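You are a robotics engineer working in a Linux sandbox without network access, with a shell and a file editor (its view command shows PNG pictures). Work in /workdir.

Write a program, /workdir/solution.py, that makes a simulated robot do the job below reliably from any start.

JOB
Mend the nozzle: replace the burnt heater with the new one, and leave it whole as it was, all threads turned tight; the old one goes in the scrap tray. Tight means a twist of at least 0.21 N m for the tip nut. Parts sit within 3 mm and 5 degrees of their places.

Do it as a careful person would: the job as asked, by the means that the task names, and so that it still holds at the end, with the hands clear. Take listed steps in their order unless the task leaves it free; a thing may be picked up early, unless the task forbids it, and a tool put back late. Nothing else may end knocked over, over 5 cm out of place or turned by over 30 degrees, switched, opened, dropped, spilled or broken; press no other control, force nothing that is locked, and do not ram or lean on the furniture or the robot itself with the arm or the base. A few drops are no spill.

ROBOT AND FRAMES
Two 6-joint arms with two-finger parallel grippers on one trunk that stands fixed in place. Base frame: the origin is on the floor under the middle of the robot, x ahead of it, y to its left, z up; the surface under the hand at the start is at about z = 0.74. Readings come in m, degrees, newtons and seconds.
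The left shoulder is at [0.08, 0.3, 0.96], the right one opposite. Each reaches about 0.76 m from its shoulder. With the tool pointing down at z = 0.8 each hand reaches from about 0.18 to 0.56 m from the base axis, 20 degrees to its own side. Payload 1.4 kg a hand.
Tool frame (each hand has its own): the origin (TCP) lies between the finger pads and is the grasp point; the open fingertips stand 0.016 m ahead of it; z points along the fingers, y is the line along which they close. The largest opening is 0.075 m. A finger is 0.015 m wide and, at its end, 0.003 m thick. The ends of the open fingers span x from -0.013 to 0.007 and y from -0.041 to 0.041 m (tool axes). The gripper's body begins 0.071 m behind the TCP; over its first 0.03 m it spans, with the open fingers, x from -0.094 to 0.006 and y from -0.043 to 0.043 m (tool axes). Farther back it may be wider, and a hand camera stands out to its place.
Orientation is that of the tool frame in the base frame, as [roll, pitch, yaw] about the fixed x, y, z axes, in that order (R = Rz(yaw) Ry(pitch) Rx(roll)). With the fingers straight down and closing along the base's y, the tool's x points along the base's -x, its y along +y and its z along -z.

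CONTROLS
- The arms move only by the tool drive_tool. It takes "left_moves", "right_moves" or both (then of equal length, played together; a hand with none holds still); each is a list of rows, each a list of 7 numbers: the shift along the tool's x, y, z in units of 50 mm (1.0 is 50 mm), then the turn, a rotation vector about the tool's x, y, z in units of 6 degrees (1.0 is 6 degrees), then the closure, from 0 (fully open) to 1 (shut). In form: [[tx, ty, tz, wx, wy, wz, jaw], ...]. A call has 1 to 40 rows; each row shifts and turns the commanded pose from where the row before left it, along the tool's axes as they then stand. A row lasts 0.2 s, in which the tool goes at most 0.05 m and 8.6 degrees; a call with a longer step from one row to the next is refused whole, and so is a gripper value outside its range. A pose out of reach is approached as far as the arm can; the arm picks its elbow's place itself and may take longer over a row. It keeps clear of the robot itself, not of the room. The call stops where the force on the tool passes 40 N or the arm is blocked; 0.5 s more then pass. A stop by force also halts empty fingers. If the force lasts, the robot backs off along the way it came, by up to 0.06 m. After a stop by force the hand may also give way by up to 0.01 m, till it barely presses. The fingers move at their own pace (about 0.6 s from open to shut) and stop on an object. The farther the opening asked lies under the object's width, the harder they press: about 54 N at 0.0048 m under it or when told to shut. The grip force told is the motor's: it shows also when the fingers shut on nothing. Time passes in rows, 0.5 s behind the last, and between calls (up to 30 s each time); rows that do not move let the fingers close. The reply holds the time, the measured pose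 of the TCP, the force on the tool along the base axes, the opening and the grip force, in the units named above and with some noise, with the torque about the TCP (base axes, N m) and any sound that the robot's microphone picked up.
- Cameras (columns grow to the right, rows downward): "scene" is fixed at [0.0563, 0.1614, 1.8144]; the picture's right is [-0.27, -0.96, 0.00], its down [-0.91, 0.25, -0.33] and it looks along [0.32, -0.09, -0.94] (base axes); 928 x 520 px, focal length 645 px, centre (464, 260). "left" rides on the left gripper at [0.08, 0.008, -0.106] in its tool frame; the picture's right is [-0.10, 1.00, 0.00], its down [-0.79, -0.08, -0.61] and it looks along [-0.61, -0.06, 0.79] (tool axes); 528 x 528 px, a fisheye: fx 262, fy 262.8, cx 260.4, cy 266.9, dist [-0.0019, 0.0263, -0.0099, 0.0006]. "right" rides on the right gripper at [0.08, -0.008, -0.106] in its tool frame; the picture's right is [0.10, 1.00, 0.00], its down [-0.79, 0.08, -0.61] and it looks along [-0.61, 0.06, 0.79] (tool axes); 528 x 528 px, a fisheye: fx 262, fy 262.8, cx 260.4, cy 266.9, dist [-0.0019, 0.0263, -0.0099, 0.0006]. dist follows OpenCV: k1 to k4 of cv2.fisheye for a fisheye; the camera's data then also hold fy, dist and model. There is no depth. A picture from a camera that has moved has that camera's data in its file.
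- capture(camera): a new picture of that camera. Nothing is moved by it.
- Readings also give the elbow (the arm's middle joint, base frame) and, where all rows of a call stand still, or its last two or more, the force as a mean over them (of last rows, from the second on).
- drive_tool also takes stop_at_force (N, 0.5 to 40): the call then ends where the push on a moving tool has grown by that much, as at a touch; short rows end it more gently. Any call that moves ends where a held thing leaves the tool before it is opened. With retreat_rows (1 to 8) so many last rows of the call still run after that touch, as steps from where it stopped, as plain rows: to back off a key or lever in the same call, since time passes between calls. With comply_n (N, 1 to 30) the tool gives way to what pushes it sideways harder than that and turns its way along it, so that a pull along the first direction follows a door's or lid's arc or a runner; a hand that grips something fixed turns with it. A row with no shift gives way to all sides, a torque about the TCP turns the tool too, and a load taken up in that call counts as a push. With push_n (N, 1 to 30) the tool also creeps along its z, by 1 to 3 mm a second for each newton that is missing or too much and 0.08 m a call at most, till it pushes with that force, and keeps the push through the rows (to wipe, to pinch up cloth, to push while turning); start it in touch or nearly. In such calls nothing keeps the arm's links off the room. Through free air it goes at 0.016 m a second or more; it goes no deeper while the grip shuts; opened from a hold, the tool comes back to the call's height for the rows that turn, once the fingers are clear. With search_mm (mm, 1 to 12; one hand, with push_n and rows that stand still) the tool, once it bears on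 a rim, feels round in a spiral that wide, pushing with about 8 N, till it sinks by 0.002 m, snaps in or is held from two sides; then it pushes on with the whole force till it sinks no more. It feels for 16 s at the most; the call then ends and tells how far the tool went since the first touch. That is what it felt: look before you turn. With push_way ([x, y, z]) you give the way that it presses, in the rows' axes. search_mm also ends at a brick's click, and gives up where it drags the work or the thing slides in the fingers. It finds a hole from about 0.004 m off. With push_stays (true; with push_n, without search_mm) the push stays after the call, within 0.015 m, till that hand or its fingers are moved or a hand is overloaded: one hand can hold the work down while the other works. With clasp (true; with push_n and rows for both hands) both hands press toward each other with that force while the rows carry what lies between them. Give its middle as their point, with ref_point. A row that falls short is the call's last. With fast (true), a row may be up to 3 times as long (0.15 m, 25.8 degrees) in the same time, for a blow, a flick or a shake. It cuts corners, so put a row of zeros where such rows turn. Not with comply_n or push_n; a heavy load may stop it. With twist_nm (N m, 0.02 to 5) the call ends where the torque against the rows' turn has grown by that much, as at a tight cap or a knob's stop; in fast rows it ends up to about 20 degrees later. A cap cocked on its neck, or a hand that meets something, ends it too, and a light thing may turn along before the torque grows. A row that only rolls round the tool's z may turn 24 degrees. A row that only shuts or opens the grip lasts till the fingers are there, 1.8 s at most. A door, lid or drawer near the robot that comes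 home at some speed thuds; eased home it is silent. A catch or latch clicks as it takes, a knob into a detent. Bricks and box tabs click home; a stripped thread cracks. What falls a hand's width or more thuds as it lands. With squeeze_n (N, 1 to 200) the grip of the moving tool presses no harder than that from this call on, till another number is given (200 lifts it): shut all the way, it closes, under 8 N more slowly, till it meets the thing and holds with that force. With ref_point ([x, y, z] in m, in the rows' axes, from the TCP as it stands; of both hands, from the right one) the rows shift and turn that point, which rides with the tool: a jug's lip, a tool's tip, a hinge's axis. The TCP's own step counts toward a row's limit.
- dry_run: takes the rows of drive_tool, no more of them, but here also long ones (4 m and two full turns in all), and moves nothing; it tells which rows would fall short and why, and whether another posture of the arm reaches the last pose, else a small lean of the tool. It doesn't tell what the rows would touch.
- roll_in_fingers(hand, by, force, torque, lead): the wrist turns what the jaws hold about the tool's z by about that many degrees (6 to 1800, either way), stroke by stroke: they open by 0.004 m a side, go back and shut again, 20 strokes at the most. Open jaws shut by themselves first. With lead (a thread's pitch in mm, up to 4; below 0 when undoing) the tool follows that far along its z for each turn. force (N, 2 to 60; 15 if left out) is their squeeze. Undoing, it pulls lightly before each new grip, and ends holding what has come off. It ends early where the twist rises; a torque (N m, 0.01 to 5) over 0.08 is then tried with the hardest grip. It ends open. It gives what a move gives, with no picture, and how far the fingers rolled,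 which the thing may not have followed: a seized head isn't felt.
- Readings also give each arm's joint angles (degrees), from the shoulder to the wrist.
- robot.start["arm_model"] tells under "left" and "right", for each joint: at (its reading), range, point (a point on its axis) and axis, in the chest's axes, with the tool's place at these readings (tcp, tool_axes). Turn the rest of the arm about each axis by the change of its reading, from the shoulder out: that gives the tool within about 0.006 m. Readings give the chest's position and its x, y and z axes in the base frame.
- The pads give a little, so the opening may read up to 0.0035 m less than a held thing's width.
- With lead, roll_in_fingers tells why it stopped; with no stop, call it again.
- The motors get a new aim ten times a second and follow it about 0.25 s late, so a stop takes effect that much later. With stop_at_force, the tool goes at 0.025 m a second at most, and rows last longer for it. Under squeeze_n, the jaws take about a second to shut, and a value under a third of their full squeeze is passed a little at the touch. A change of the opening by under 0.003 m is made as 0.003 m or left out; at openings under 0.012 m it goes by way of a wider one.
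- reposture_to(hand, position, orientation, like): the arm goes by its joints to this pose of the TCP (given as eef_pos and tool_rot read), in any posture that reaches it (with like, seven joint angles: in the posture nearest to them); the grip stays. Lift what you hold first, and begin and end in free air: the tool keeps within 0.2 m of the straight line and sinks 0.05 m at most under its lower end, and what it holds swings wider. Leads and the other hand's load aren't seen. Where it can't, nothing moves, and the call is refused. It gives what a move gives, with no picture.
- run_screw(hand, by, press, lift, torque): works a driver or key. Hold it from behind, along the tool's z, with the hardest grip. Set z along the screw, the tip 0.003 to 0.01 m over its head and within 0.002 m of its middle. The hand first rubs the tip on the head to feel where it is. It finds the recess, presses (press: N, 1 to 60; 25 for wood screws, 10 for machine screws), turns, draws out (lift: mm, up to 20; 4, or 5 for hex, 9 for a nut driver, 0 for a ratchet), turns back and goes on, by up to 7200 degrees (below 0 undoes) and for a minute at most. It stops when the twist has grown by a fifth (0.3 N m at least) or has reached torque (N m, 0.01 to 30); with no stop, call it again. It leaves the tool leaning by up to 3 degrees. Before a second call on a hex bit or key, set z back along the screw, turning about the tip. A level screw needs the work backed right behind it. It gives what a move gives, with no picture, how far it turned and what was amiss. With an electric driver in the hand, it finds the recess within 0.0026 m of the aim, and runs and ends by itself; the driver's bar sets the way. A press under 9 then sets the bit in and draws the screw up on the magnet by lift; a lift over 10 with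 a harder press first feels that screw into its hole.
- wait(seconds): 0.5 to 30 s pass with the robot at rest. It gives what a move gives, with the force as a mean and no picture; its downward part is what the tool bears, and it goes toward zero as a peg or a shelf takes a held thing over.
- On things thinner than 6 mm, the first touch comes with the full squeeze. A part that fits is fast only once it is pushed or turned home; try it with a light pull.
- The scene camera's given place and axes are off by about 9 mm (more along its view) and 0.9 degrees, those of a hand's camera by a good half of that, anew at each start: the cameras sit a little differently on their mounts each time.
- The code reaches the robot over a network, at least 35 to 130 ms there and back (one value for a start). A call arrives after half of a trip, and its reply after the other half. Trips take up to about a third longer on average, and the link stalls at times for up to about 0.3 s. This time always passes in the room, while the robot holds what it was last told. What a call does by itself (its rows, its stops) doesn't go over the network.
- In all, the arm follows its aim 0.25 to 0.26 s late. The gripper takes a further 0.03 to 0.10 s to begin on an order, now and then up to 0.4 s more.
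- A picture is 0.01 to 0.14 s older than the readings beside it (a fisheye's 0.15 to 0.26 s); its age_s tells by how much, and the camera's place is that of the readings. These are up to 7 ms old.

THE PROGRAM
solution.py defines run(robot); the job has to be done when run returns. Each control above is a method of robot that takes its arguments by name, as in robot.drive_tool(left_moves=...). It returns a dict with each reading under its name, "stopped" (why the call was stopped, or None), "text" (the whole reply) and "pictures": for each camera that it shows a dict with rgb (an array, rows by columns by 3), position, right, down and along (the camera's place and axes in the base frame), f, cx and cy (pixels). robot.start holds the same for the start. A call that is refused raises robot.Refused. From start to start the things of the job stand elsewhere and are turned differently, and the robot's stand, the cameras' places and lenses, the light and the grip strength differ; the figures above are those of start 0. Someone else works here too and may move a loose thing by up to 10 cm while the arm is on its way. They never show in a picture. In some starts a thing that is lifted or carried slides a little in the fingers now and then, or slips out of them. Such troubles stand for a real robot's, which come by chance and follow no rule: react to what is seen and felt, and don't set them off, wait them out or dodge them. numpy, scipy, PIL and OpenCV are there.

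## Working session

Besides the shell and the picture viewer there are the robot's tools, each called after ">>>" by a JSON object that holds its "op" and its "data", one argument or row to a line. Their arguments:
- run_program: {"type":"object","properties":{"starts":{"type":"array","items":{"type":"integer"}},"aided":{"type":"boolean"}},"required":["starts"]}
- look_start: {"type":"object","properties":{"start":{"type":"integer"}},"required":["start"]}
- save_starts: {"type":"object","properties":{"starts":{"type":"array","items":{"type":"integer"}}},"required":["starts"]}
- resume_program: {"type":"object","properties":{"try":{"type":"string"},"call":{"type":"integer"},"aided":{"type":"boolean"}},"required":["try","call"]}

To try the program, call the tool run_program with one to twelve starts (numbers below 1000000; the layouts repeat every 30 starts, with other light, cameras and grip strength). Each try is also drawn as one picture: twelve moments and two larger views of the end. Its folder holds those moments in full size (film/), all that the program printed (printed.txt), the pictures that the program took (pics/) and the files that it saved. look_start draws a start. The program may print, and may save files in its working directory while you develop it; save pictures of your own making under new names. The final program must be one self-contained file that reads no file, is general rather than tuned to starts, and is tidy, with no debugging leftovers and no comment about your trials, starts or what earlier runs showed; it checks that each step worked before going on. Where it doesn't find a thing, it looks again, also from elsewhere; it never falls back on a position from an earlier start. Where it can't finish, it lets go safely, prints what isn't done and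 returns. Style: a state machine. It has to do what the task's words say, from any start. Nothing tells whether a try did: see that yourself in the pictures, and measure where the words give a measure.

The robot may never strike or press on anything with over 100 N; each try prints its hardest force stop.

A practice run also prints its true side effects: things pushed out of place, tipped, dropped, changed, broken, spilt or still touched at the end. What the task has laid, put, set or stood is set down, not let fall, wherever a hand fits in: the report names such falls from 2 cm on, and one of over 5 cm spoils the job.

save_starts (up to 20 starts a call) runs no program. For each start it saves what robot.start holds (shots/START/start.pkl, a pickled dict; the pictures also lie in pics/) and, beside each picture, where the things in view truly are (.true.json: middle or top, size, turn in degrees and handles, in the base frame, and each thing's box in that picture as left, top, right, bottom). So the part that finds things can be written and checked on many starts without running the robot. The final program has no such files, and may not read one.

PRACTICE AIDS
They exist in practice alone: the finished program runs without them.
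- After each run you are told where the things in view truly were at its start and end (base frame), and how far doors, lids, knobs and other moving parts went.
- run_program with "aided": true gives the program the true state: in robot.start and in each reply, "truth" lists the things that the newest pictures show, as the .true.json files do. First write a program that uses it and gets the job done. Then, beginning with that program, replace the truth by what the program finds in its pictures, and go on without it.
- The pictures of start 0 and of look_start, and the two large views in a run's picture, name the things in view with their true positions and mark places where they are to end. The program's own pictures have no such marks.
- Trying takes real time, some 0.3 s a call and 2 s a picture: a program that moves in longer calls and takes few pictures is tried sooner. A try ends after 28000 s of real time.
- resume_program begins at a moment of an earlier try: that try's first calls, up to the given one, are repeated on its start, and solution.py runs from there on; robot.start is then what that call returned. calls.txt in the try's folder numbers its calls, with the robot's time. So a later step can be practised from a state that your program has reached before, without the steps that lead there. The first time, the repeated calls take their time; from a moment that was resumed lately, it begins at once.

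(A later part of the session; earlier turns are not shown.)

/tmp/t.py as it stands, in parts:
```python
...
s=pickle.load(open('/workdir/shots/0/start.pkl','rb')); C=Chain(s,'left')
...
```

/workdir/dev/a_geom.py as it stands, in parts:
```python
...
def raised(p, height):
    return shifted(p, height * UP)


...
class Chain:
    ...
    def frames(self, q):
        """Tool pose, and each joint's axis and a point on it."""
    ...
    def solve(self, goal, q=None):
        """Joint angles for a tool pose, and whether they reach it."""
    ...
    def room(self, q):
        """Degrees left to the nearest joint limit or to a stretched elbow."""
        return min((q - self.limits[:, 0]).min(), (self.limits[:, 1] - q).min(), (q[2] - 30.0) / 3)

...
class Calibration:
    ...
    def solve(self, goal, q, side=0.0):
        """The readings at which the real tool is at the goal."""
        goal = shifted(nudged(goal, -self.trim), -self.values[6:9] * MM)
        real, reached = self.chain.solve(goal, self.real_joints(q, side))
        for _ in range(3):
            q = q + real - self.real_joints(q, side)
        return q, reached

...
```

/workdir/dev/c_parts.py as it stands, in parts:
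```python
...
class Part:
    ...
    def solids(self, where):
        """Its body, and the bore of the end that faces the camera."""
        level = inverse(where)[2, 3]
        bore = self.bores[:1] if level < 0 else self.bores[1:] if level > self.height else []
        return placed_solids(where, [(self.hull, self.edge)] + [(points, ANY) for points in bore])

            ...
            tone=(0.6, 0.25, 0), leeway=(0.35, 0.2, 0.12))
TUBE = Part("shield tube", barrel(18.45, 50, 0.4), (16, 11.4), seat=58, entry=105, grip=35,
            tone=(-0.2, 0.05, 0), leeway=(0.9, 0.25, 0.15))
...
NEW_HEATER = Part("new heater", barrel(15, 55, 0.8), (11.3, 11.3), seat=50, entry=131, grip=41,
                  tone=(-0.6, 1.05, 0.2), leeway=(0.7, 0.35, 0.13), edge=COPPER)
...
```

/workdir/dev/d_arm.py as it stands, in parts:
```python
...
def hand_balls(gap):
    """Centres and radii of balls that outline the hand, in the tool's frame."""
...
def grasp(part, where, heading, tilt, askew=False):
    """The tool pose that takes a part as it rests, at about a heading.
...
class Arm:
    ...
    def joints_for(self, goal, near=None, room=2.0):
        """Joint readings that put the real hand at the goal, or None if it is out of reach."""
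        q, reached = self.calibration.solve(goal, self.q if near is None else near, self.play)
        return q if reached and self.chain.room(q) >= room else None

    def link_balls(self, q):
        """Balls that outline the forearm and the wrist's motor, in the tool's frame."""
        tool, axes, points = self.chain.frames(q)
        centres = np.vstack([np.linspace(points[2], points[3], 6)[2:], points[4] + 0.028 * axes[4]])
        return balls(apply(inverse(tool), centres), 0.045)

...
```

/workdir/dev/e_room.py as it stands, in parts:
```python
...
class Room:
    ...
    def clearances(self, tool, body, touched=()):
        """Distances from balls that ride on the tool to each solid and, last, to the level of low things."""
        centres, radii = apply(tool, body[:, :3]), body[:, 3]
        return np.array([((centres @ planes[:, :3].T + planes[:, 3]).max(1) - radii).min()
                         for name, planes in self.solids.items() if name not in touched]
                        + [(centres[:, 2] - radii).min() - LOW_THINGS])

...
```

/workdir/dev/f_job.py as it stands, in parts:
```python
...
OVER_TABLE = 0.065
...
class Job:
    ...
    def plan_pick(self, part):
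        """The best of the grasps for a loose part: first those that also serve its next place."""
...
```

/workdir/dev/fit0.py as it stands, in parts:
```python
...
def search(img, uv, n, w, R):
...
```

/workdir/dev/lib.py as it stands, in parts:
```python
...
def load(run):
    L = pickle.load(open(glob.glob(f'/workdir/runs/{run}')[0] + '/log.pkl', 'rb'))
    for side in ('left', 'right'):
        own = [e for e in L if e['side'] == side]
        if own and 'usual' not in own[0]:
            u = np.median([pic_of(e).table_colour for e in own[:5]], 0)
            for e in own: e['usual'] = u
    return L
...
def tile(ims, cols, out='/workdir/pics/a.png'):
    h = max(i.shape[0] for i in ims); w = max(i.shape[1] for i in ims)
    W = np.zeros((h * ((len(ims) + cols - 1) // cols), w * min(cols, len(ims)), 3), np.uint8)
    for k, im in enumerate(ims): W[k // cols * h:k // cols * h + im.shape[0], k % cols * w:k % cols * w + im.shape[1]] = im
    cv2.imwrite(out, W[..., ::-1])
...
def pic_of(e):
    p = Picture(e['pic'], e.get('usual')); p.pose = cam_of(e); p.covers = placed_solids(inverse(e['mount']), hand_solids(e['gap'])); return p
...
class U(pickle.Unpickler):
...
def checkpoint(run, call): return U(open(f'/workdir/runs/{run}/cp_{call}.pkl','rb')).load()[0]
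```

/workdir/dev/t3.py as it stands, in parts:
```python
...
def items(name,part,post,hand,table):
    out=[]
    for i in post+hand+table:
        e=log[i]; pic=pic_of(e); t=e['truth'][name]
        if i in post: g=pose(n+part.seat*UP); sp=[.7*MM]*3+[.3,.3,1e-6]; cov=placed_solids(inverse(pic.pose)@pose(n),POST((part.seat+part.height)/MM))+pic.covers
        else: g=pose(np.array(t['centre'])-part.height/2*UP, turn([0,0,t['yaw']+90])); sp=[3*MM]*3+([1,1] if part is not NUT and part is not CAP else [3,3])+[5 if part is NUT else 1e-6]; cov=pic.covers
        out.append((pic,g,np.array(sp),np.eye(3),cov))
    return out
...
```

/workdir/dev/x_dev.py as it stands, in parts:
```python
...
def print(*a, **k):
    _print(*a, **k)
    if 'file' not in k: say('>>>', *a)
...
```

```bash
cd /workdir/dev && f=/workdir/runs/046_start56/dev.txt; awk -F'[][ ]+' '$2>=372 && $2<=395' $f | grep " n=" | cut -c1-150; cat > t31.py <<'E'
from lib import *
L = load('046_start56')
job = checkpoint('046_start56', 372)
w = job.loose[NEW_HEATER]
print(job.plan_pick(NEW_HEATER)[1:], job.post)
e = [x for x in L if x['call'] == 379][0]
print({k: (v['centre'], v.get('size')) for k, v in e['truth'].items() if k in ('core', 'new heater')})
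tile([(255*(pic_of(x).rgb/255)**.7).astype(np.uint8) for x in L if x['call'] in (372, 379)], 2)
E
python3 t31.py
```

```text
[ 373  548.4]       l n=0 grip=[-126.1   24.7  209.9] hd=-16.5 lag=[ 0.2 -0.6 -0.8  0.8  0.2  0.5] F=[ 1. -0. -1.] Mz=0.0 gap=54.2 
[ 374  553.2]       l n=21 grip=[-153.4   32.5   81.8] hd=-16.6 lag=[ 0.4 -0.9  2.6 -3.3  0.6  0.3] F=[ 2. -0.  0.] Mz=-0.02 gap=54.2 
[ 377  555.6]       l n=3 grip=[-150.4   33.    79.3] hd=-16.5 lag=[  0.7  11.3   5.5 -16.    0.9   0.9] F=[-1.  1. -0.] Mz=-0.08 gap=54.2 
[ 380  559.1]       l n=6 grip=[-149.9   31.5   49.5] hd=-17.1 lag=[  1.   16.3   4.3 -19.8   1.    1.3] F=[-1. -0.  0.] Mz=0.02 gap=54.2 
[ 381  559.9]       l n=1 grip=[-149.9   31.5   49.5] hd=-17.1 lag=[  1.4  17.    4.9 -20.5   1.9   1.9] F=[0. 0. 1.] Mz=0.01 gap=54.2 
[ 382  560.9]       l n=1 grip=[-149.9   31.6   49.5] hd=-17.1 lag=[  1.3  17.    4.9 -20.5   1.9   1.9] F=[ 0. -0.  0.] Mz=0.02 gap=54.2 
[ 383  561.9]       l n=1 grip=[-150.    31.7   49.4] hd=-17.1 lag=[  1.3  17.    4.9 -20.5   1.9   1.9] F=[ 0. -1.  1.] Mz=0.03 gap=54.2 
[ 384  562.9]       l n=1 grip=[-150.    31.8   49.4] hd=-17.1 lag=[  1.3  17.    4.9 -20.5   1.9   1.9] F=[ 1. -0.  2.] Mz=0.04 gap=54.2 
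[ 385  563.9]       l n=1 grip=[-150.1   31.8   49.4] hd=-17.1 lag=[  1.3  17.    4.9 -20.5   1.9   1.9] F=[ 0. -1.  1.] Mz=-0.01 gap=54.2 
[ 386  564.9]       l n=1 grip=[-150.1   31.9   49.3] hd=-17.1 lag=[  1.3  17.    4.8 -20.4   1.9   1.9] F=[ 0. -0.  0.] Mz=0.02 gap=54.2 
[ 387  565.9]       l n=1 grip=[-150.2   31.9   49.4] hd=-17.1 lag=[  1.3  17.    4.9 -20.6   1.9   1.9] F=[-0. -0.  1.] Mz=-0.01 gap=54.2 
[ 388  566.9]       l n=1 grip=[-150.3   32.    49.2] hd=-17.1 lag=[  1.4  17.    4.9 -20.6   1.9   1.9] F=[ 1. -1.  0.] Mz=0.02 gap=54.2 
[ 389  567.9]       l n=1 grip=[-150.3   32.    49.2] hd=-17.1 lag=[  1.4  17.    4.9 -20.6   1.9   1.9] F=[ 0. -1.  1.] Mz=0.02 gap=54.2 
[ 390  568.9]       l n=1 grip=[-150.4   32.    49.2] hd=-17.1 lag=[  1.3  17.    4.9 -20.5   1.9   1.9] F=[-0. -0.  1.] Mz=0.02 gap=54.2 
[ 391  569.9]       l n=1 grip=[-150.4   32.    49.2] hd=-17.1 lag=[  1.3  17.    4.9 -20.5   1.9   1.9] F=[-0.  0.  1.] Mz=0.03 gap=54.2 
[ 392  570.8]       l n=1 grip=[-150.6   32.1   49.1] hd=-17.1 lag=[  1.4  17.    4.8 -20.5   1.9   1.9] F=[0. 1. 0.] Mz=-0.01 gap=54.2 
[ 393  571.6]       l n=1 grip=[-142.6   26.5   85.5] hd=-18.0 lag=[  0.3   9.9   5.8 -15.2   1.1   0.6] F=[ 1.  1. -1.] Mz=0.0 gap=54.2 
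[ 394  573.8]       l n=0 grip=[-143.5   27.1   85.4] hd=-18.2 lag=[  0.3  10.    5.8 -15.6   1.2   0.8] F=[-0.  0.  0.] Mz=0.0 gap=0.0 {'squeeze_n': 
[ 395  574.6]       l n=1 grip=[-135.6   22.7  121.8] hd=-19.2 lag=[  0.5   5.6   6.8 -12.    1.2   0.9] F=[ 0. -1. -2.] Mz=0.04 gap=0.0 
(42, -16.52300640450393, False) [0.4744 0.1906 0.74  ]
{'new heater': ([0.334, 0.219, 0.755], [0.03, 0.03, 0.055]), 'core': ([0.249, 0.18, 0.764], [0.03, 0.03, 0.048])}
```

View /workdir/pics/a.png

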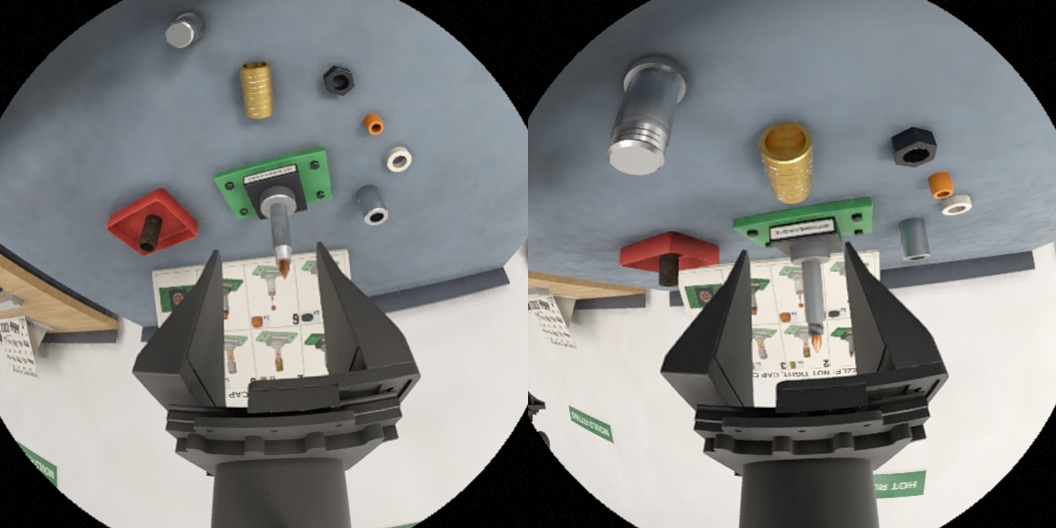

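```bash
cd /workdir/dev && cat > t32.py <<'E'
from lib import *
job = checkpoint('046_start56', 372); arm = job.arm
w = job.loose[NEW_HEATER]
for t in (42, 35, 25, 15):
    tool = grasp(NEW_HEATER, w, -16.5, t)
    for r in (OVER_TABLE, 0.032, 0):
        q = arm.joints_for(raised(tool, r)); f = arm.chain.frames(q)
        print(t, r, q.round(0), 'wrist', f[2][3].round(3), f[2][4].round(3), 'stand', round(1000*job.room.clearances(raised(tool, r), np.vstack([hand_balls(.054), arm.link_balls(q)]))[list(job.room.solids).index('stand')]))
L = load('046_start56')
for e in L:
    if e['call'] in (376, 379): q = arm.joints_for(e['tool']); print(e['call'], q.round(1), arm.chain.frames(q)[2][3].round(3), e['tool'][:3,3], np.degrees(np.arcsin(np.hypot(*e['tool'][:2,2]))))
print(job.room.solids['stand'], arm.chain.points)
E
python3 t32.py; sed -n 378,382p /workdir/runs/046_start56/calls.txt | cut -c1-300; grep -l "" /workdir/runs/04[456]_*/dev.txt | while read f; do python3 - $f <<'E'
import sys,re
n=[l for l in open(sys.argv[1]) if (m:=re.search(r'lag=\[([^]]*)\]',l)) and max(abs(float(v)) for v in m.group(1).split()[:5])>4.5]
if n: print(sys.argv[1][-22:-8], len(n), n[0][:150].strip())
E
done
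```

```text
42 0.065 [ 21. -16. 165. -15.  95.   2.] wrist [0.176 0.256 1.034] [0.251 0.227 1.012] stand 15
42 0.032 [ 21.  -3. 169. -32.  95.   2.] wrist [0.176 0.256 1.001] [0.251 0.227 0.979] stand 15
42 0 [ 21.  13. 171. -50.  95.   2.] wrist [0.175 0.256 0.969] [0.251 0.227 0.946] stand 15
35 0.065 [ 20. -12. 158.  -5.  94.   2.] wrist [0.202 0.249 1.049] [0.274 0.222 1.017] stand 20
35 0.032 [ 20.  -3. 162. -19.  94.   2.] wrist [0.201 0.249 1.016] [0.274 0.222 0.984] stand 20
35 0 [ 20.   9. 164. -33.  94.   2.] wrist [0.201 0.249 0.984] [0.274 0.222 0.951] stand 20
25 0.065 [ 19.  -5. 148.   8.  92.   2.] wrist [0.241 0.238 1.064] [0.308 0.215 1.019] stand 30
25 0.032 [ 19.   2. 152.  -3.  92.   2.] wrist [0.241 0.238 1.031] [0.308 0.215 0.985] stand 30
25 0 [ 19.  11. 154. -14.  92.   2.] wrist [0.241 0.238 0.998] [0.308 0.215 0.953] stand 30
15 0.065 [ 18.   3. 138.  20.  91.   1.] wrist [0.283 0.227 1.071] [0.341 0.208 1.015] stand 44
15 0.032 [ 18.   9. 141.  10.  91.   1.] wrist [0.283 0.227 1.038] [0.341 0.208 0.981] stand 44
15 0 [ 18.  16. 144.   1.  91.   1.] wrist [0.282 0.227 1.006] [0.341 0.208 0.949] stand 44
376 [ 20.1 -15.2 163.3 -13.7  94.3   1.3] [0.183 0.255 1.039] [0.3181 0.2255 0.8252] 41.166013445681685
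379 [ 20.4 -15.  163.9 -15.4  94.8   1.6] [0.181 0.255 1.036] [0.3196 0.2248 0.8249] 42.094927393904456
[[-1.    -0.    -0.    -0.264]
 [ 0.    -1.     0.    -0.6  ]
 [-0.    -0.    -1.     0.792]
 [-0.    -0.     1.    -0.864]
 [ 0.     1.    -0.    -0.6  ]
 [ 1.    -0.    -0.    -0.136]] [[0.06   0.3    0.9191]
 [0.08   0.3001 0.96  ]
 [0.1981 0.3008 1.1961]
 [0.4402 0.3023 1.1256]
 [0.4811 0.3026 1.0524]
 [0.4423 0.302  1.0163]]
378 556.7 s wait
379 556.8 s capture
380 559.1 s drive_tool
381 559.9 s drive_tool
382 560.9 s drive_tool
ns/046_start56 120 [ 377  555.6]       l n=3 grip=[-150.4   33.    79.3] hd=-16.5 lag=[  0.7  11.3   5.5 -16.    0.9   0.9] F=[-1.  1. -0.] Mz=-0.08 gap=54.2
```

```bash
cd /workdir/dev && cat > t35.py <<'E'
import glob, re
for f in sorted(glob.glob('/workdir/runs/0[2-4]*/dev.txt')):
    st = ''; n = []
    for l in open(f):
        if '== ' in l: st = l.split()[3] if l[1] == ' ' else l.split('== ')[1].split()[0]
        if (m := re.search(r'lag=\[([^]]*)\]', l)) and max(abs(float(v)) for v in m.group(1).split()[:5]) > 5: n.append((st, l))
    if n: print(f[14:-8], len(n), n[0][0], re.sub(r'\s+', ' ', n[0][1])[:120])
E
python3 t35.py; cat > t32.py <<'E'
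from lib import *
top = []
for d in glob.glob('/workdir/runs/0[34]*/'):
    cps = sorted(glob.glob(d + 'cp_*.pkl'), key=lambda s: int(s.split('_')[-1][:-4]))
    if not cps or d[14:17] < '031': continue
    try: job = U(open(cps[-1], 'rb')).load()[0]; L = pickle.load(open(d + 'log.pkl', 'rb'))
    except Exception as x: continue
    for e in L:
        if e['tool'][0, 3] > .36: continue
        arm = [a for a in job.arms if a.side == e['side']][0]
        q, ok = arm.calibration.solve(e['tool'], arm.chain.rest)
        if ok and q[2] > 150: top.append((round(q[2]), d[14:-1], e['call'], e['tag'], q.round(0)))
for t in sorted(top, key=lambda t: -t[0])[10:34:2]: print(*t)
E
python3 t32.py; f=/workdir/runs/046_start58/dev.txt; n=$(grep -n "stops 12" $f | head -1 | cut -d: -f1); sed -n "$((n-62)),${n}p" $f | sed 's/trim=\[[^]]*\]//; s/lag=\[[^]]*\]//; s/Mz.*//' | cut -c1-170 | head -30
```

```text
020_start3 1 == [ 152 249.0] l n=1 grip=[ -5.3 -0.5 131.4] hd=35.0 lag=[-0. 1.3 -5.2 4.4 1.2 0.5] F=[-2. 0. -7.] Mz=-0.05 gap=28.5 
046_start56 120 == [ 377 555.6] l n=3 grip=[-150.4 33. 79.3] hd=-16.5 lag=[ 0.7 11.3 5.5 -16. 0.9 0.9] F=[-1. 1. -0.] Mz=-0.08 gap=54.2 
163 046_start56 586 pick_up [ 18. -16. 163. -11.  95.   3.]
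163 046_start56 763 pick_up [ 20. -16. 163. -12.  95.   2.]
162 046_start56 339 pick_up [  9. -22. 162.   8.  69. -37.]
159 036_start2 963 park [ 23.  -7. 159. -18.  68. -21.]
157 037_start2 1228 park [ 23.  -7. 157. -13.  69. -20.]
154 032_start23 378 pick_up [ 10.  -1. 154. -11.  71. -19.]
153 033_start7 460 park [ 18.  -3. 153. -14.  74. -11.]
152 043_start5 512 pick_up [-14.  -9. 152.   1.  62. -32.]
151 033_start7 470 park [ 19.  -1. 151. -17.  75. -10.]
150 046_start62 367 park [ 11.  -4. 150.  -7.  90.  -0.]
[ 391  567.0]       l n=1 foot=[-1.4 -0.2 71.3] hd=-19.2  F=[-1.  0. -2.] 
[ 392  568.0]       l n=1 foot=[-0.9 -0.  72.9] hd=-19.2  F=[-2. -0. -3.] 
[ 393  569.0]       l n=1 foot=[-1.2  0.5 72.9] hd=-19.1  F=[ 3.  0. -1.] 
[ 394  570.1]       l n=1 foot=[-1.1 -0.3 73.2] hd=-19.5  F=[-1. -1. -2.] 
[ 395  571.1]       l n=1 foot=[-0.6  0.2 73.4] hd=-19.2  F=[-2.  1. -3.] 
[ 396  572.1]       l n=1 foot=[-0.9 -0.4 74. ] hd=-19.1  F=[ 2. -1. -1.] 
[ 397  573.1]       l n=1 foot=[-0.8 -0.1 73.8] hd=-19.1  F=[-1. -1. -2.] 
[ 398  574.2]       l n=1 foot=[-0.7 -0.1 73.9] hd=-19.3  F=[-1. -0. -3.] 
[ 399  575.2]       l n=1 foot=[-0.9 -0.  73.9] hd=-19.1  F=[ 0.  0. -2.] 
[ 400  576.3]       l n=1 foot=[-0.8 -0.1 73.9] hd=-19.2  F=[ 0.  0. -2.] 
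[ 401  577.3]       l n=1 foot=[-0.8 -0.1 74. ] hd=-19.2  F=[-0.  1. -2.] 
[ 402  578.5]       l n=2 foot=[-1.2  0.1 70. ] hd=-19.2  F=[ 2. -0.  3.] 
[ 403  579.8]       l n=2 foot=[-1.3  0.1 69.7] hd=-19.2  F=[ 0. -1.  5.] 
[ 404  581.2]       l n=3 foot=[-1.2  0.1 69.7] hd=-19.2  F=[-1. -0.  5.] 
[ 405  582.2]       l n=1 foot=[-1.4  0.1 70.3] hd=-19.3  F=[ 2. -1. -2.] 
[ 406  583.2]       l n=1 foot=[-2.2  1.1 71.9] hd=-19.1  F=[ 2. -1. -1.] 
[ 407  584.3]       l n=1 foot=[-1.8  0.6 74.2] hd=-19.2  F=[ 2. -1. -1.] 
[ 408  585.5]       l n=2 foot=[-1.8  0.6 70.7] hd=-19.2  F=[1. 0. 1.] 
[ 409  586.8]       l n=2 foot=[-1.8  0.5 70.4] hd=-19.2  F=[2. 0. 4.] 
[ 410  588.2]       l n=3 foot=[-1.7  0.5 70.3] hd=-19.1  F=[0. 0. 6.] 
[ 411  589.2]       l n=1 foot=[-1.6  0.5 74.3] hd=-19.2  F=[-3.  0. -2.] 
[ 412  590.3]       l n=1 foot=[-0.8  0.3 71.4] hd=-19.3  F=[-2.  0. -1.] 
[ 413  591.3]       l n=1 foot=[-1.1  0.6 70.3] hd=-19.3  F=[ 2. -2. -2.] 
[ 414  592.4]       l n=1 foot=[-1.   1.1 70.9] hd=-19.4  F=[ 0. -1. -3.] 
[ 415  593.4]       l n=1 foot=[-0.8  1.3 71.3] hd=-19.1  F=[-1. -2. -3.] 
[ 416  594.4]       l n=1 foot=[-0.7  1.1 71.9] hd=-19.2  F=[ 0. -2. -3.] 
[ 417  595.5]       l n=1 foot=[-0.6  1.4 72. ] hd=-19.1  F=[ 0. -1. -3.] 
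[ 418  596.5]       l n=1 foot=[-0.6  1.5 72. ] hd=-19.2  F=[ 2. -1. -1.] 
[ 419  597.5]       l n=1 foot=[-0.5  1.4 72.2] hd=-19.2  F=[ 1. -0. -2.] 
[ 420  598.6]       l n=1 foot=[-0.4  1.4 72.5] hd=-19.4  F=[ 1. -1. -3.] 
```

```bash
cd /workdir/dev && f=/workdir/runs/046_start58/dev.txt; awk -F'[][ ]+' '$2>=345 && $2<=520' $f | grep "==\|held\|>>>\|on_post\|spot" | sed 's/trim=\[[^]]*\]//; s/shield tube/T/' | cut -c1-190 | head -22;  awk -F'[][ ]+' '$2>=375 && $2<=390' $f | grep " n=" | sed 's/Mz.*//' | cut -c1-130
```

```text
[ 345  511.3]   spot T r=0.025 -> True [365.1 194.3 738.4] axis=[0.01 0.   1.  ] err=[-0.7  0.  -1.6] truetilt=0 scores=[(0.56, 1)]
[ 348  514.1]   spot T r=0.025 -> True [365.  194.2 738.9] axis=[ 0.01 -0.    1.  ] err=[-0.8 -0.1 -1.1] truetilt=0 scores=[(0.51, 1)]
[ 357  524.4]   look#42 sighted=False  held share=0.78 foot_in_tool=[12.1  0.1 40.8] axis=[-0.352 -0.    -0.936] lean=1.6 foot=[-110.4   39.8   59.3] err=[-1.  -0.1 -0.7] truetilt=1
[ 357  524.4] == put_on part=T arm=left stack=1 cpu=15
[ 360  531.3]   look#43 sighted=True  held share=0.74 foot_in_tool=[12.   0.2 40.9] axis=[-0.353 -0.002 -0.936] lean=1.3 foot=[ -4.3  -1.7 168.8] err=[-0.7  1.  -0.2] truetilt=1
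[ 365  535.9]   look#44 sighted=True  held share=0.73 foot_in_tool=[12.1  0.  40.8] axis=[-0.352  0.002 -0.936] lean=0.3 foot=[  0.1   1.9 157.4] err=[-0.8  0.9  0.4] truetilt=0
[ 452  634.8] >>> Trouble: the T stops 12 mm above its seat.
[ 452  634.8] == recover part=T arm=left stack=1 cpu=17
[ 454  638.8] == park part=T arm=left stack=1 cpu=17
[ 457  645.3]   look#45 sighted=False  held share=0.80 foot_in_tool=[11.8  0.1 43.4] axis=[-0.302  0.001 -0.953] lean=2.1 foot=[-106.2   37.9   60. ] err=[-0.3  0.5 -0. ] truetilt=2
[ 468  658.8]   spot T r=0.025 -> True [364.5 194.1 738.4] axis=[ 0.01 -0.01  1.  ] err=[-0.2 -0.3 -1.6] truetilt=0 scores=[(0.58, 1)]
[ 468  658.8] == pick_up part=T arm=left stack=1 cpu=17
[ 472  662.7]   spot T r=0.025 -> True [364.4 194.  738.4] axis=[ 0.01 -0.    1.  ] err=[-0.4 -0.4 -1.6] truetilt=0 scores=[(0.55, 1)]
[ 475  665.6]   spot T r=0.025 -> True [364.5 194.3 738.6] axis=[ 0.01 -0.01  1.  ] err=[-0.3 -0.2 -1.4] truetilt=0 scores=[(0.53, 1)]
[ 481  672.7]   look#49 sighted=False  held share=0.79 foot_in_tool=[12.3  0.2 40. ] axis=[-0.344 -0.003 -0.939] lean=1.3 foot=[-111.    38.5   58.2] err=[-0.8 -0.5 -1.8] truetilt=1
[ 481  672.7] == put_on part=T arm=left stack=1 cpu=18
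[ 484  679.5]   look#50 sighted=True  held share=0.73 foot_in_tool=[12.3  0.2 40.1] axis=[-0.345 -0.003 -0.938] lean=1.3 foot=[ -5.2   0.  169. ] err=[-0.7  0.6  0. ] truetilt=1
[ 489  684.2]   look#51 sighted=True  held share=0.69 foot_in_tool=[12.4  0.2 39.9] axis=[-0.345 -0.003 -0.939] lean=0.4 foot=[ -0.8  -1.8 157.5] err=[-0.5  1.2  0.5] truetilt=0
[ 507  706.2] == leave_on part=T arm=left stack=1 cpu=19
[ 512  711.0]   on_post T at [-0.7  0.4 55.9] yaw=30.0 lean=1.4 score=0.52 true z=58.0 yaw=27.0 tilt=0
[ 512  711.0] == pick_up part=insulating ring arm=left stack=2 cpu=19
[ 516  718.9]   spot insulating ring r=0.025 -> True [482.8 336.3 739.1] axis=[-0.   -0.01  1.  ] err=[-0.1 -0.1 -0.9] truetilt=0 scores=[(0.87, 1)]
[ 375  548.5]       l n=1 foot=[-2.6  1.1 90.7] hd=-19.3 lag=[-0.1  0.6  0.  -0.5 -0.1  0.3] F=[-1. -0.  0.] 
[ 376  549.5]       l n=1 foot=[-2.6  0.7 89.8] hd=-19.2 lag=[-0.   0.6  0.3 -0.9 -0.   0.1] F=[ 1. -1. -1.] 
[ 377  550.7]       l n=2 foot=[-2.6  0.7 83.3] hd=-19.1 lag=[ 0.   0.7 -0.1 -0.3  0.1 -0.2] F=[-0.  0. -2.] 
[ 378  551.8]       l n=1 foot=[-1.8  0.8 80. ] hd=-19.4 lag=[ 0.   0.4 -0.1 -0.8  0.2 -0.1] F=[-2.  1. -2.] 
[ 379  552.8]       l n=1 foot=[-1.6  0.3 78.8] hd=-19.2 lag=[ 0.  -0.2  0.7 -1.1  0.1  0.2] F=[ 1. -1. -0.] 
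[ 380  554.0]       l n=2 foot=[-2.2  0.5 72.4] hd=-19.2 lag=[ 0.   0.7  0.2 -0.6  0.1 -0.1] F=[-0.  0.  0.] 
[ 381  555.0]       l n=1 foot=[-1.9  0.8 71.9] hd=-19.1 lag=[ 0.   1.   0.5 -1.1  0.2 -0.1] F=[-0. -1.  2.] 
[ 382  556.3]       l n=2 foot=[-1.5  0.6 70.4] hd=-19.1 lag=[-0.1  1.3  0.5 -1.3 -0.1 -0.1] F=[1. 0. 5.] 
[ 383  557.7]       l n=3 foot=[-1.5  0.6 70.3] hd=-19.1 lag=[-0.   1.5  1.  -1.9 -0.1 -0.1] F=[-1.  0.  6.] 
[ 384  558.7]       l n=1 foot=[-1.7  0.4 74.4] hd=-19.4 lag=[ 0.  -0.3 -0.6  0.2 -0.1 -0.1] F=[ 1. -0. -1.] 
[ 385  559.8]       l n=1 foot=[-1.4  0.6 74.4] hd=-19.0 lag=[ 0.1 -0.8 -0.2 -0.7  0.4  0.2] F=[-0.  2. -2.] 
[ 386  560.8]       l n=1 foot=[-1.3  0.2 74.4] hd=-19.2 lag=[-0.  -0.8 -0.2 -0.9 -0.4 -0.3] F=[ 1. -0. -2.] 
[ 387  562.0]       l n=2 foot=[-1.5  0.6 70.4] hd=-19.2 lag=[-0.   1.  -0.  -0.3  0.   0. ] F=[0. 0. 3.] 
[ 388  563.2]       l n=2 foot=[-1.4  0.1 70.3] hd=-19.2 lag=[-0.1  1.1  0.2 -1.1 -0.3  0. ] F=[-1.  0.  2.] 
[ 389  564.6]       l n=3 foot=[-1.5  0.2 70.3] hd=-19.3 lag=[-0.   1.5  1.  -1.9 -0.1  0. ] F=[-0. -0.  5.] 
[ 390  565.9]       l n=2 foot=[-1.2  0.1 70.1] hd=-19.3 lag=[-0.   0.3 -0.8  0.4 -0.1  0.1] F=[-2. -0. -0.] 
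```

```bash
cd /workdir/dev; ls; wc -l *.py | tail -60; grep -n "def room" -A22 a_geom.py; grep -n "room" d_arm.py e_room.py f_job.py a_geom.py
```

```text
a_geom.py
b_vision.py
b_vision0.py
ba0.py
ba1.pkl
ba1.py
ba2.py
ba3.py
ba4.py
ba5.py
ba6.py
bak
bak2
bak3
c_arm0.py
c_parts.py
c_things.py
d_arm.py
e1.py
e10.py
e2.py
e3.py
e4.py
e5.py
e6.py
e7.py
e8.py
e9.py
e_room.py
ed.py
f_job.py
fing.pkl
fing.py
fing2.pkl
fing2.py
fit0.py
kin0.py
lib.py
lib0.py
mk.sh
old
show.sh
sumr.py
t1.py
t10.py
t11.py
t12.py
t13.py
t14.py
t15.py
t16.py
t17.py
t18.py
t19.py
t2.py
t20.py
t21.py
t22.py
t23.py
t24.py
t25.py
t26.py
t27.py
t28.py
t29.py
t3.py
t30.py
t31.py
t32.py
t33.py
t34.py
t35.py
t4.py
t5.py
t6.py
t7.py
t8.py
t9.py
unused.py
v1.py
v2.py
v3.py
v4.py
view.py
vis0.py
x_dev.py
x_t.py
    37 e5.py
    54 e6.py
    23 e7.py
     9 e8.py
    22 e9.py
   150 e_room.py
     6 ed.py
   751 f_job.py
    85 fing.py
    18 fing2.py
   100 fit0.py
    30 kin0.py
    89 lib.py
    56 lib0.py
     9 sumr.py
    19 t1.py
    15 t10.py
    17 t11.py
    30 t12.py
    13 t13.py
    13 t14.py
    12 t15.py
    30 t16.py
    14 t17.py
    13 t18.py
     7 t19.py
    15 t2.py
    21 t20.py
    10 t21.py
     9 t22.py
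    10 t23.py
    14 t24.py
    24 t25.py
    13 t26.py
    21 t27.py
    16 t28.py
    16 t29.py
    46 t3.py
    10 t30.py
     8 t31.py
    13 t32.py
    12 t33.py
     8 t34.py
     7 t35.py
    16 t4.py
    10 t5.py
    11 t6.py
    10 t7.py
    15 t8.py
    14 t9.py
    20 unused.py
     9 v1.py
    19 v2.py
    14 v3.py
    16 v4.py
    26 view.py
    46 vis0.py
   116 x_dev.py
     6 x_t.py
  3893 total
161:    def room(self, q):
162-        """Degrees left to the nearest joint limit or to a stretched elbow."""
163-        return min((q - self.limits[:, 0]).min(), (self.limits[:, 1] - q).min(), (q[2] - 30.0) / 3)
164-
165-    def weight_torques(self, q):
166-        tool, axes, points = self.frames(q)
167-        centres = np.array([(points[1] + points[2]) / 2, (points[2] + points[3]) / 2,
168-                            (points[3] + points[4]) / 2, points[5], apply(tool, [-0.035, 0, -0.09])])
169-        weights = -9.81 * np.array([1.4, 1.0, 0.45, 0.4, 0.7])
170-        torques = np.zeros(6)
171-        for j in range(1, 5):
172-            lever = weights[j - 1:] @ (centres[j - 1:] - points[j])
173-            torques[j] = axes[j, 0] * lever[1] - axes[j, 1] * lever[0]
174-        return torques
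175-
176-
177-class Calibration:
178-    """Joint offsets, sag and a shift, fitted to hand poses seen by the camera."""
179-
180-    PRIOR = np.r_[np.zeros(9), 0.07, 0.2, 0.5, 1.3]
181-    SPREAD = np.r_[3, 0.8, 0.8, 3, 2, 2, 20, 20, 10, 0.03, 0.12, 0.15, 0.25]
182-    NOISE = np.array([1.2 * MM] * 3 + [0.2] * 3)
183-    PLAY = -0.16
d_arm.py:161:        """The held part's pose in the room."""
d_arm.py:176:    def joints_for(self, goal, near=None, room=2.0):
d_arm.py:179:        return q if reached and self.chain.room(q) >= room else None
d_arm.py:217:                path.append(self.joints_for(nudged(here, way * k / count), path[-1], room=0.0))
d_arm.py:238:            q = self.joints_for(goal, room=0.0)
e_room.py:2:# The room: what is in the way, and ways round it
e_room.py:77:    def reaches(self, arm, tool, room=2.0):
e_room.py:79:        q = arm.joints_for(tool, room=room)
e_room.py:123:        end = arm.joints_for(goal, room=0.5)
f_job.py:27:        self.room = Room()
f_job.py:86:        self.room.put(part, apply(where, part.hull))
f_job.py:91:        self.room.solids.pop(part, None)
f_job.py:107:                for score, where in search_part(picture, part, around, radius, fallen, self.room)]
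f_job.py:113:        foot = self.room.floor_under(point)
f_job.py:141:        self.room.see(picture)
f_job.py:151:            if self.room.reaches(arm, tool) and self.room.clearances(tool, hand_balls(arm.gap)).min() > 0.02:
f_job.py:152:                self.room.travel(arm, tool)
f_job.py:176:        self.room.travel(arm, hand_at([0.33, side * 0.42, TABLE_Z + 0.215], side * 24, 10))
f_job.py:215:            self.room.put_tray(tray)
f_job.py:258:            self.room.shunned.append(site.foot)
f_job.py:276:        q = self.room.lifted(arm, arm.q, arm.pose, below + (OVER_POST if at_post else OVER_TABLE))
f_job.py:284:        spots = sorted(self.room.free_spots(), key=lambda spot: length(spot - arm.pose[:3, 3]))
f_job.py:285:        plan = self.room.first_fit(arm, hold, [self.table_site(hold.part, spot) for spot in spots[:200]])
f_job.py:287:        self.room.travel(arm, hold.tool(site.foot + site.rise * UP, heading))
f_job.py:299:            if (all(self.room.clearances(tool, body, ("post",)).min() > 0.015 for tool in tools)
f_job.py:300:                    and all(self.room.reaches(arm, tool, room=3) for tool in tools)):
f_job.py:302:        raise Trouble("the hand has no room to turn the nut")
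f_job.py:317:            self.room.travel(arm, hold.tool(self.post + (POST_TOP + 0.015) * UP, heading))
f_job.py:365:            heading = self.room.heading_for(arm, gap, site, partial(grasp, part, where, tilt=tilt, askew=askew))
f_job.py:389:            direct = stands(where) and tilt in TILTS and self.room.first_fit(arm, Hold.planned(part, tilt), goals)
f_job.py:390:            easy = self.room.reaches(arm, raised(grasp(part, where, heading, tilt, askew), OVER_TABLE), room=4)
f_job.py:417:            return all(self.room.first_fit(taker, Hold.planned(hold.part, 25), [site]) for taker in takers)
f_job.py:419:        spots = sorted(self.room.free_spots(), key=cost)
f_job.py:424:                plan = self.room.first_fit(arm, hold, [site])
f_job.py:442:        self.room.put_fixture(self.fixture)
f_job.py:450:                self.room.put("leaflet", apply(leaflet, LEAFLET))
f_job.py:452:        self.room.put_stand(find_stand(pictures))
f_job.py:459:        if "post" not in self.room.solids:
f_job.py:491:                if score > best and self.room.has_place_for(part, where) and self.is_of_use(part, where):
f_job.py:511:            holds.sort(key=lambda hold: self.room.first_fit(arm, hold, self.tray_sites(arm)) is None)
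f_job.py:512:        hold = next((hold for hold in holds if self.room.first_fit(arm, hold, [site])), None)
f_job.py:514:            raise Trouble(f"the hand has no room to take off the {part.name}")
f_job.py:515:        _, heading = self.room.first_fit(arm, hold, [site])
f_job.py:519:        self.room.travel(arm, hold.tool(self.post + above * UP, heading))
f_job.py:572:        self.room.travel(arm, raised(tool, OVER_TABLE))
f_job.py:575:            hidden = self.doubt(part, middle) or self.room.hides(part, middle, picture.pose[:3, 3], part.radius)
f_job.py:611:            self.room.travel(arm, arm.hold.tool(site.foot + site.rise * UP, heading))
f_job.py:614:            if self.room.is_bare(site.foot) and abs(arm.hold.tilt - tilt) < 6:
f_job.py:622:        plan = self.room.first_fit(arm, arm.hold, self.tray_sites(arm))
f_job.py:626:        self.room.travel(arm, arm.hold.tool(site.foot + site.rise * UP, heading))
f_job.py:640:        plan = self.room.first_fit(arm, hold, [self.post_site(part.seat)])
f_job.py:644:        self.room.travel(arm, hold.tool(self.post + OVER_POST * UP, heading))
f_job.py:742:        self.room.travel(arm, hand_at(self.post + (OVER_POST + 0.025) * UP, arm.heading, 20))
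a_geom.py:161:    def room(self, q):
```

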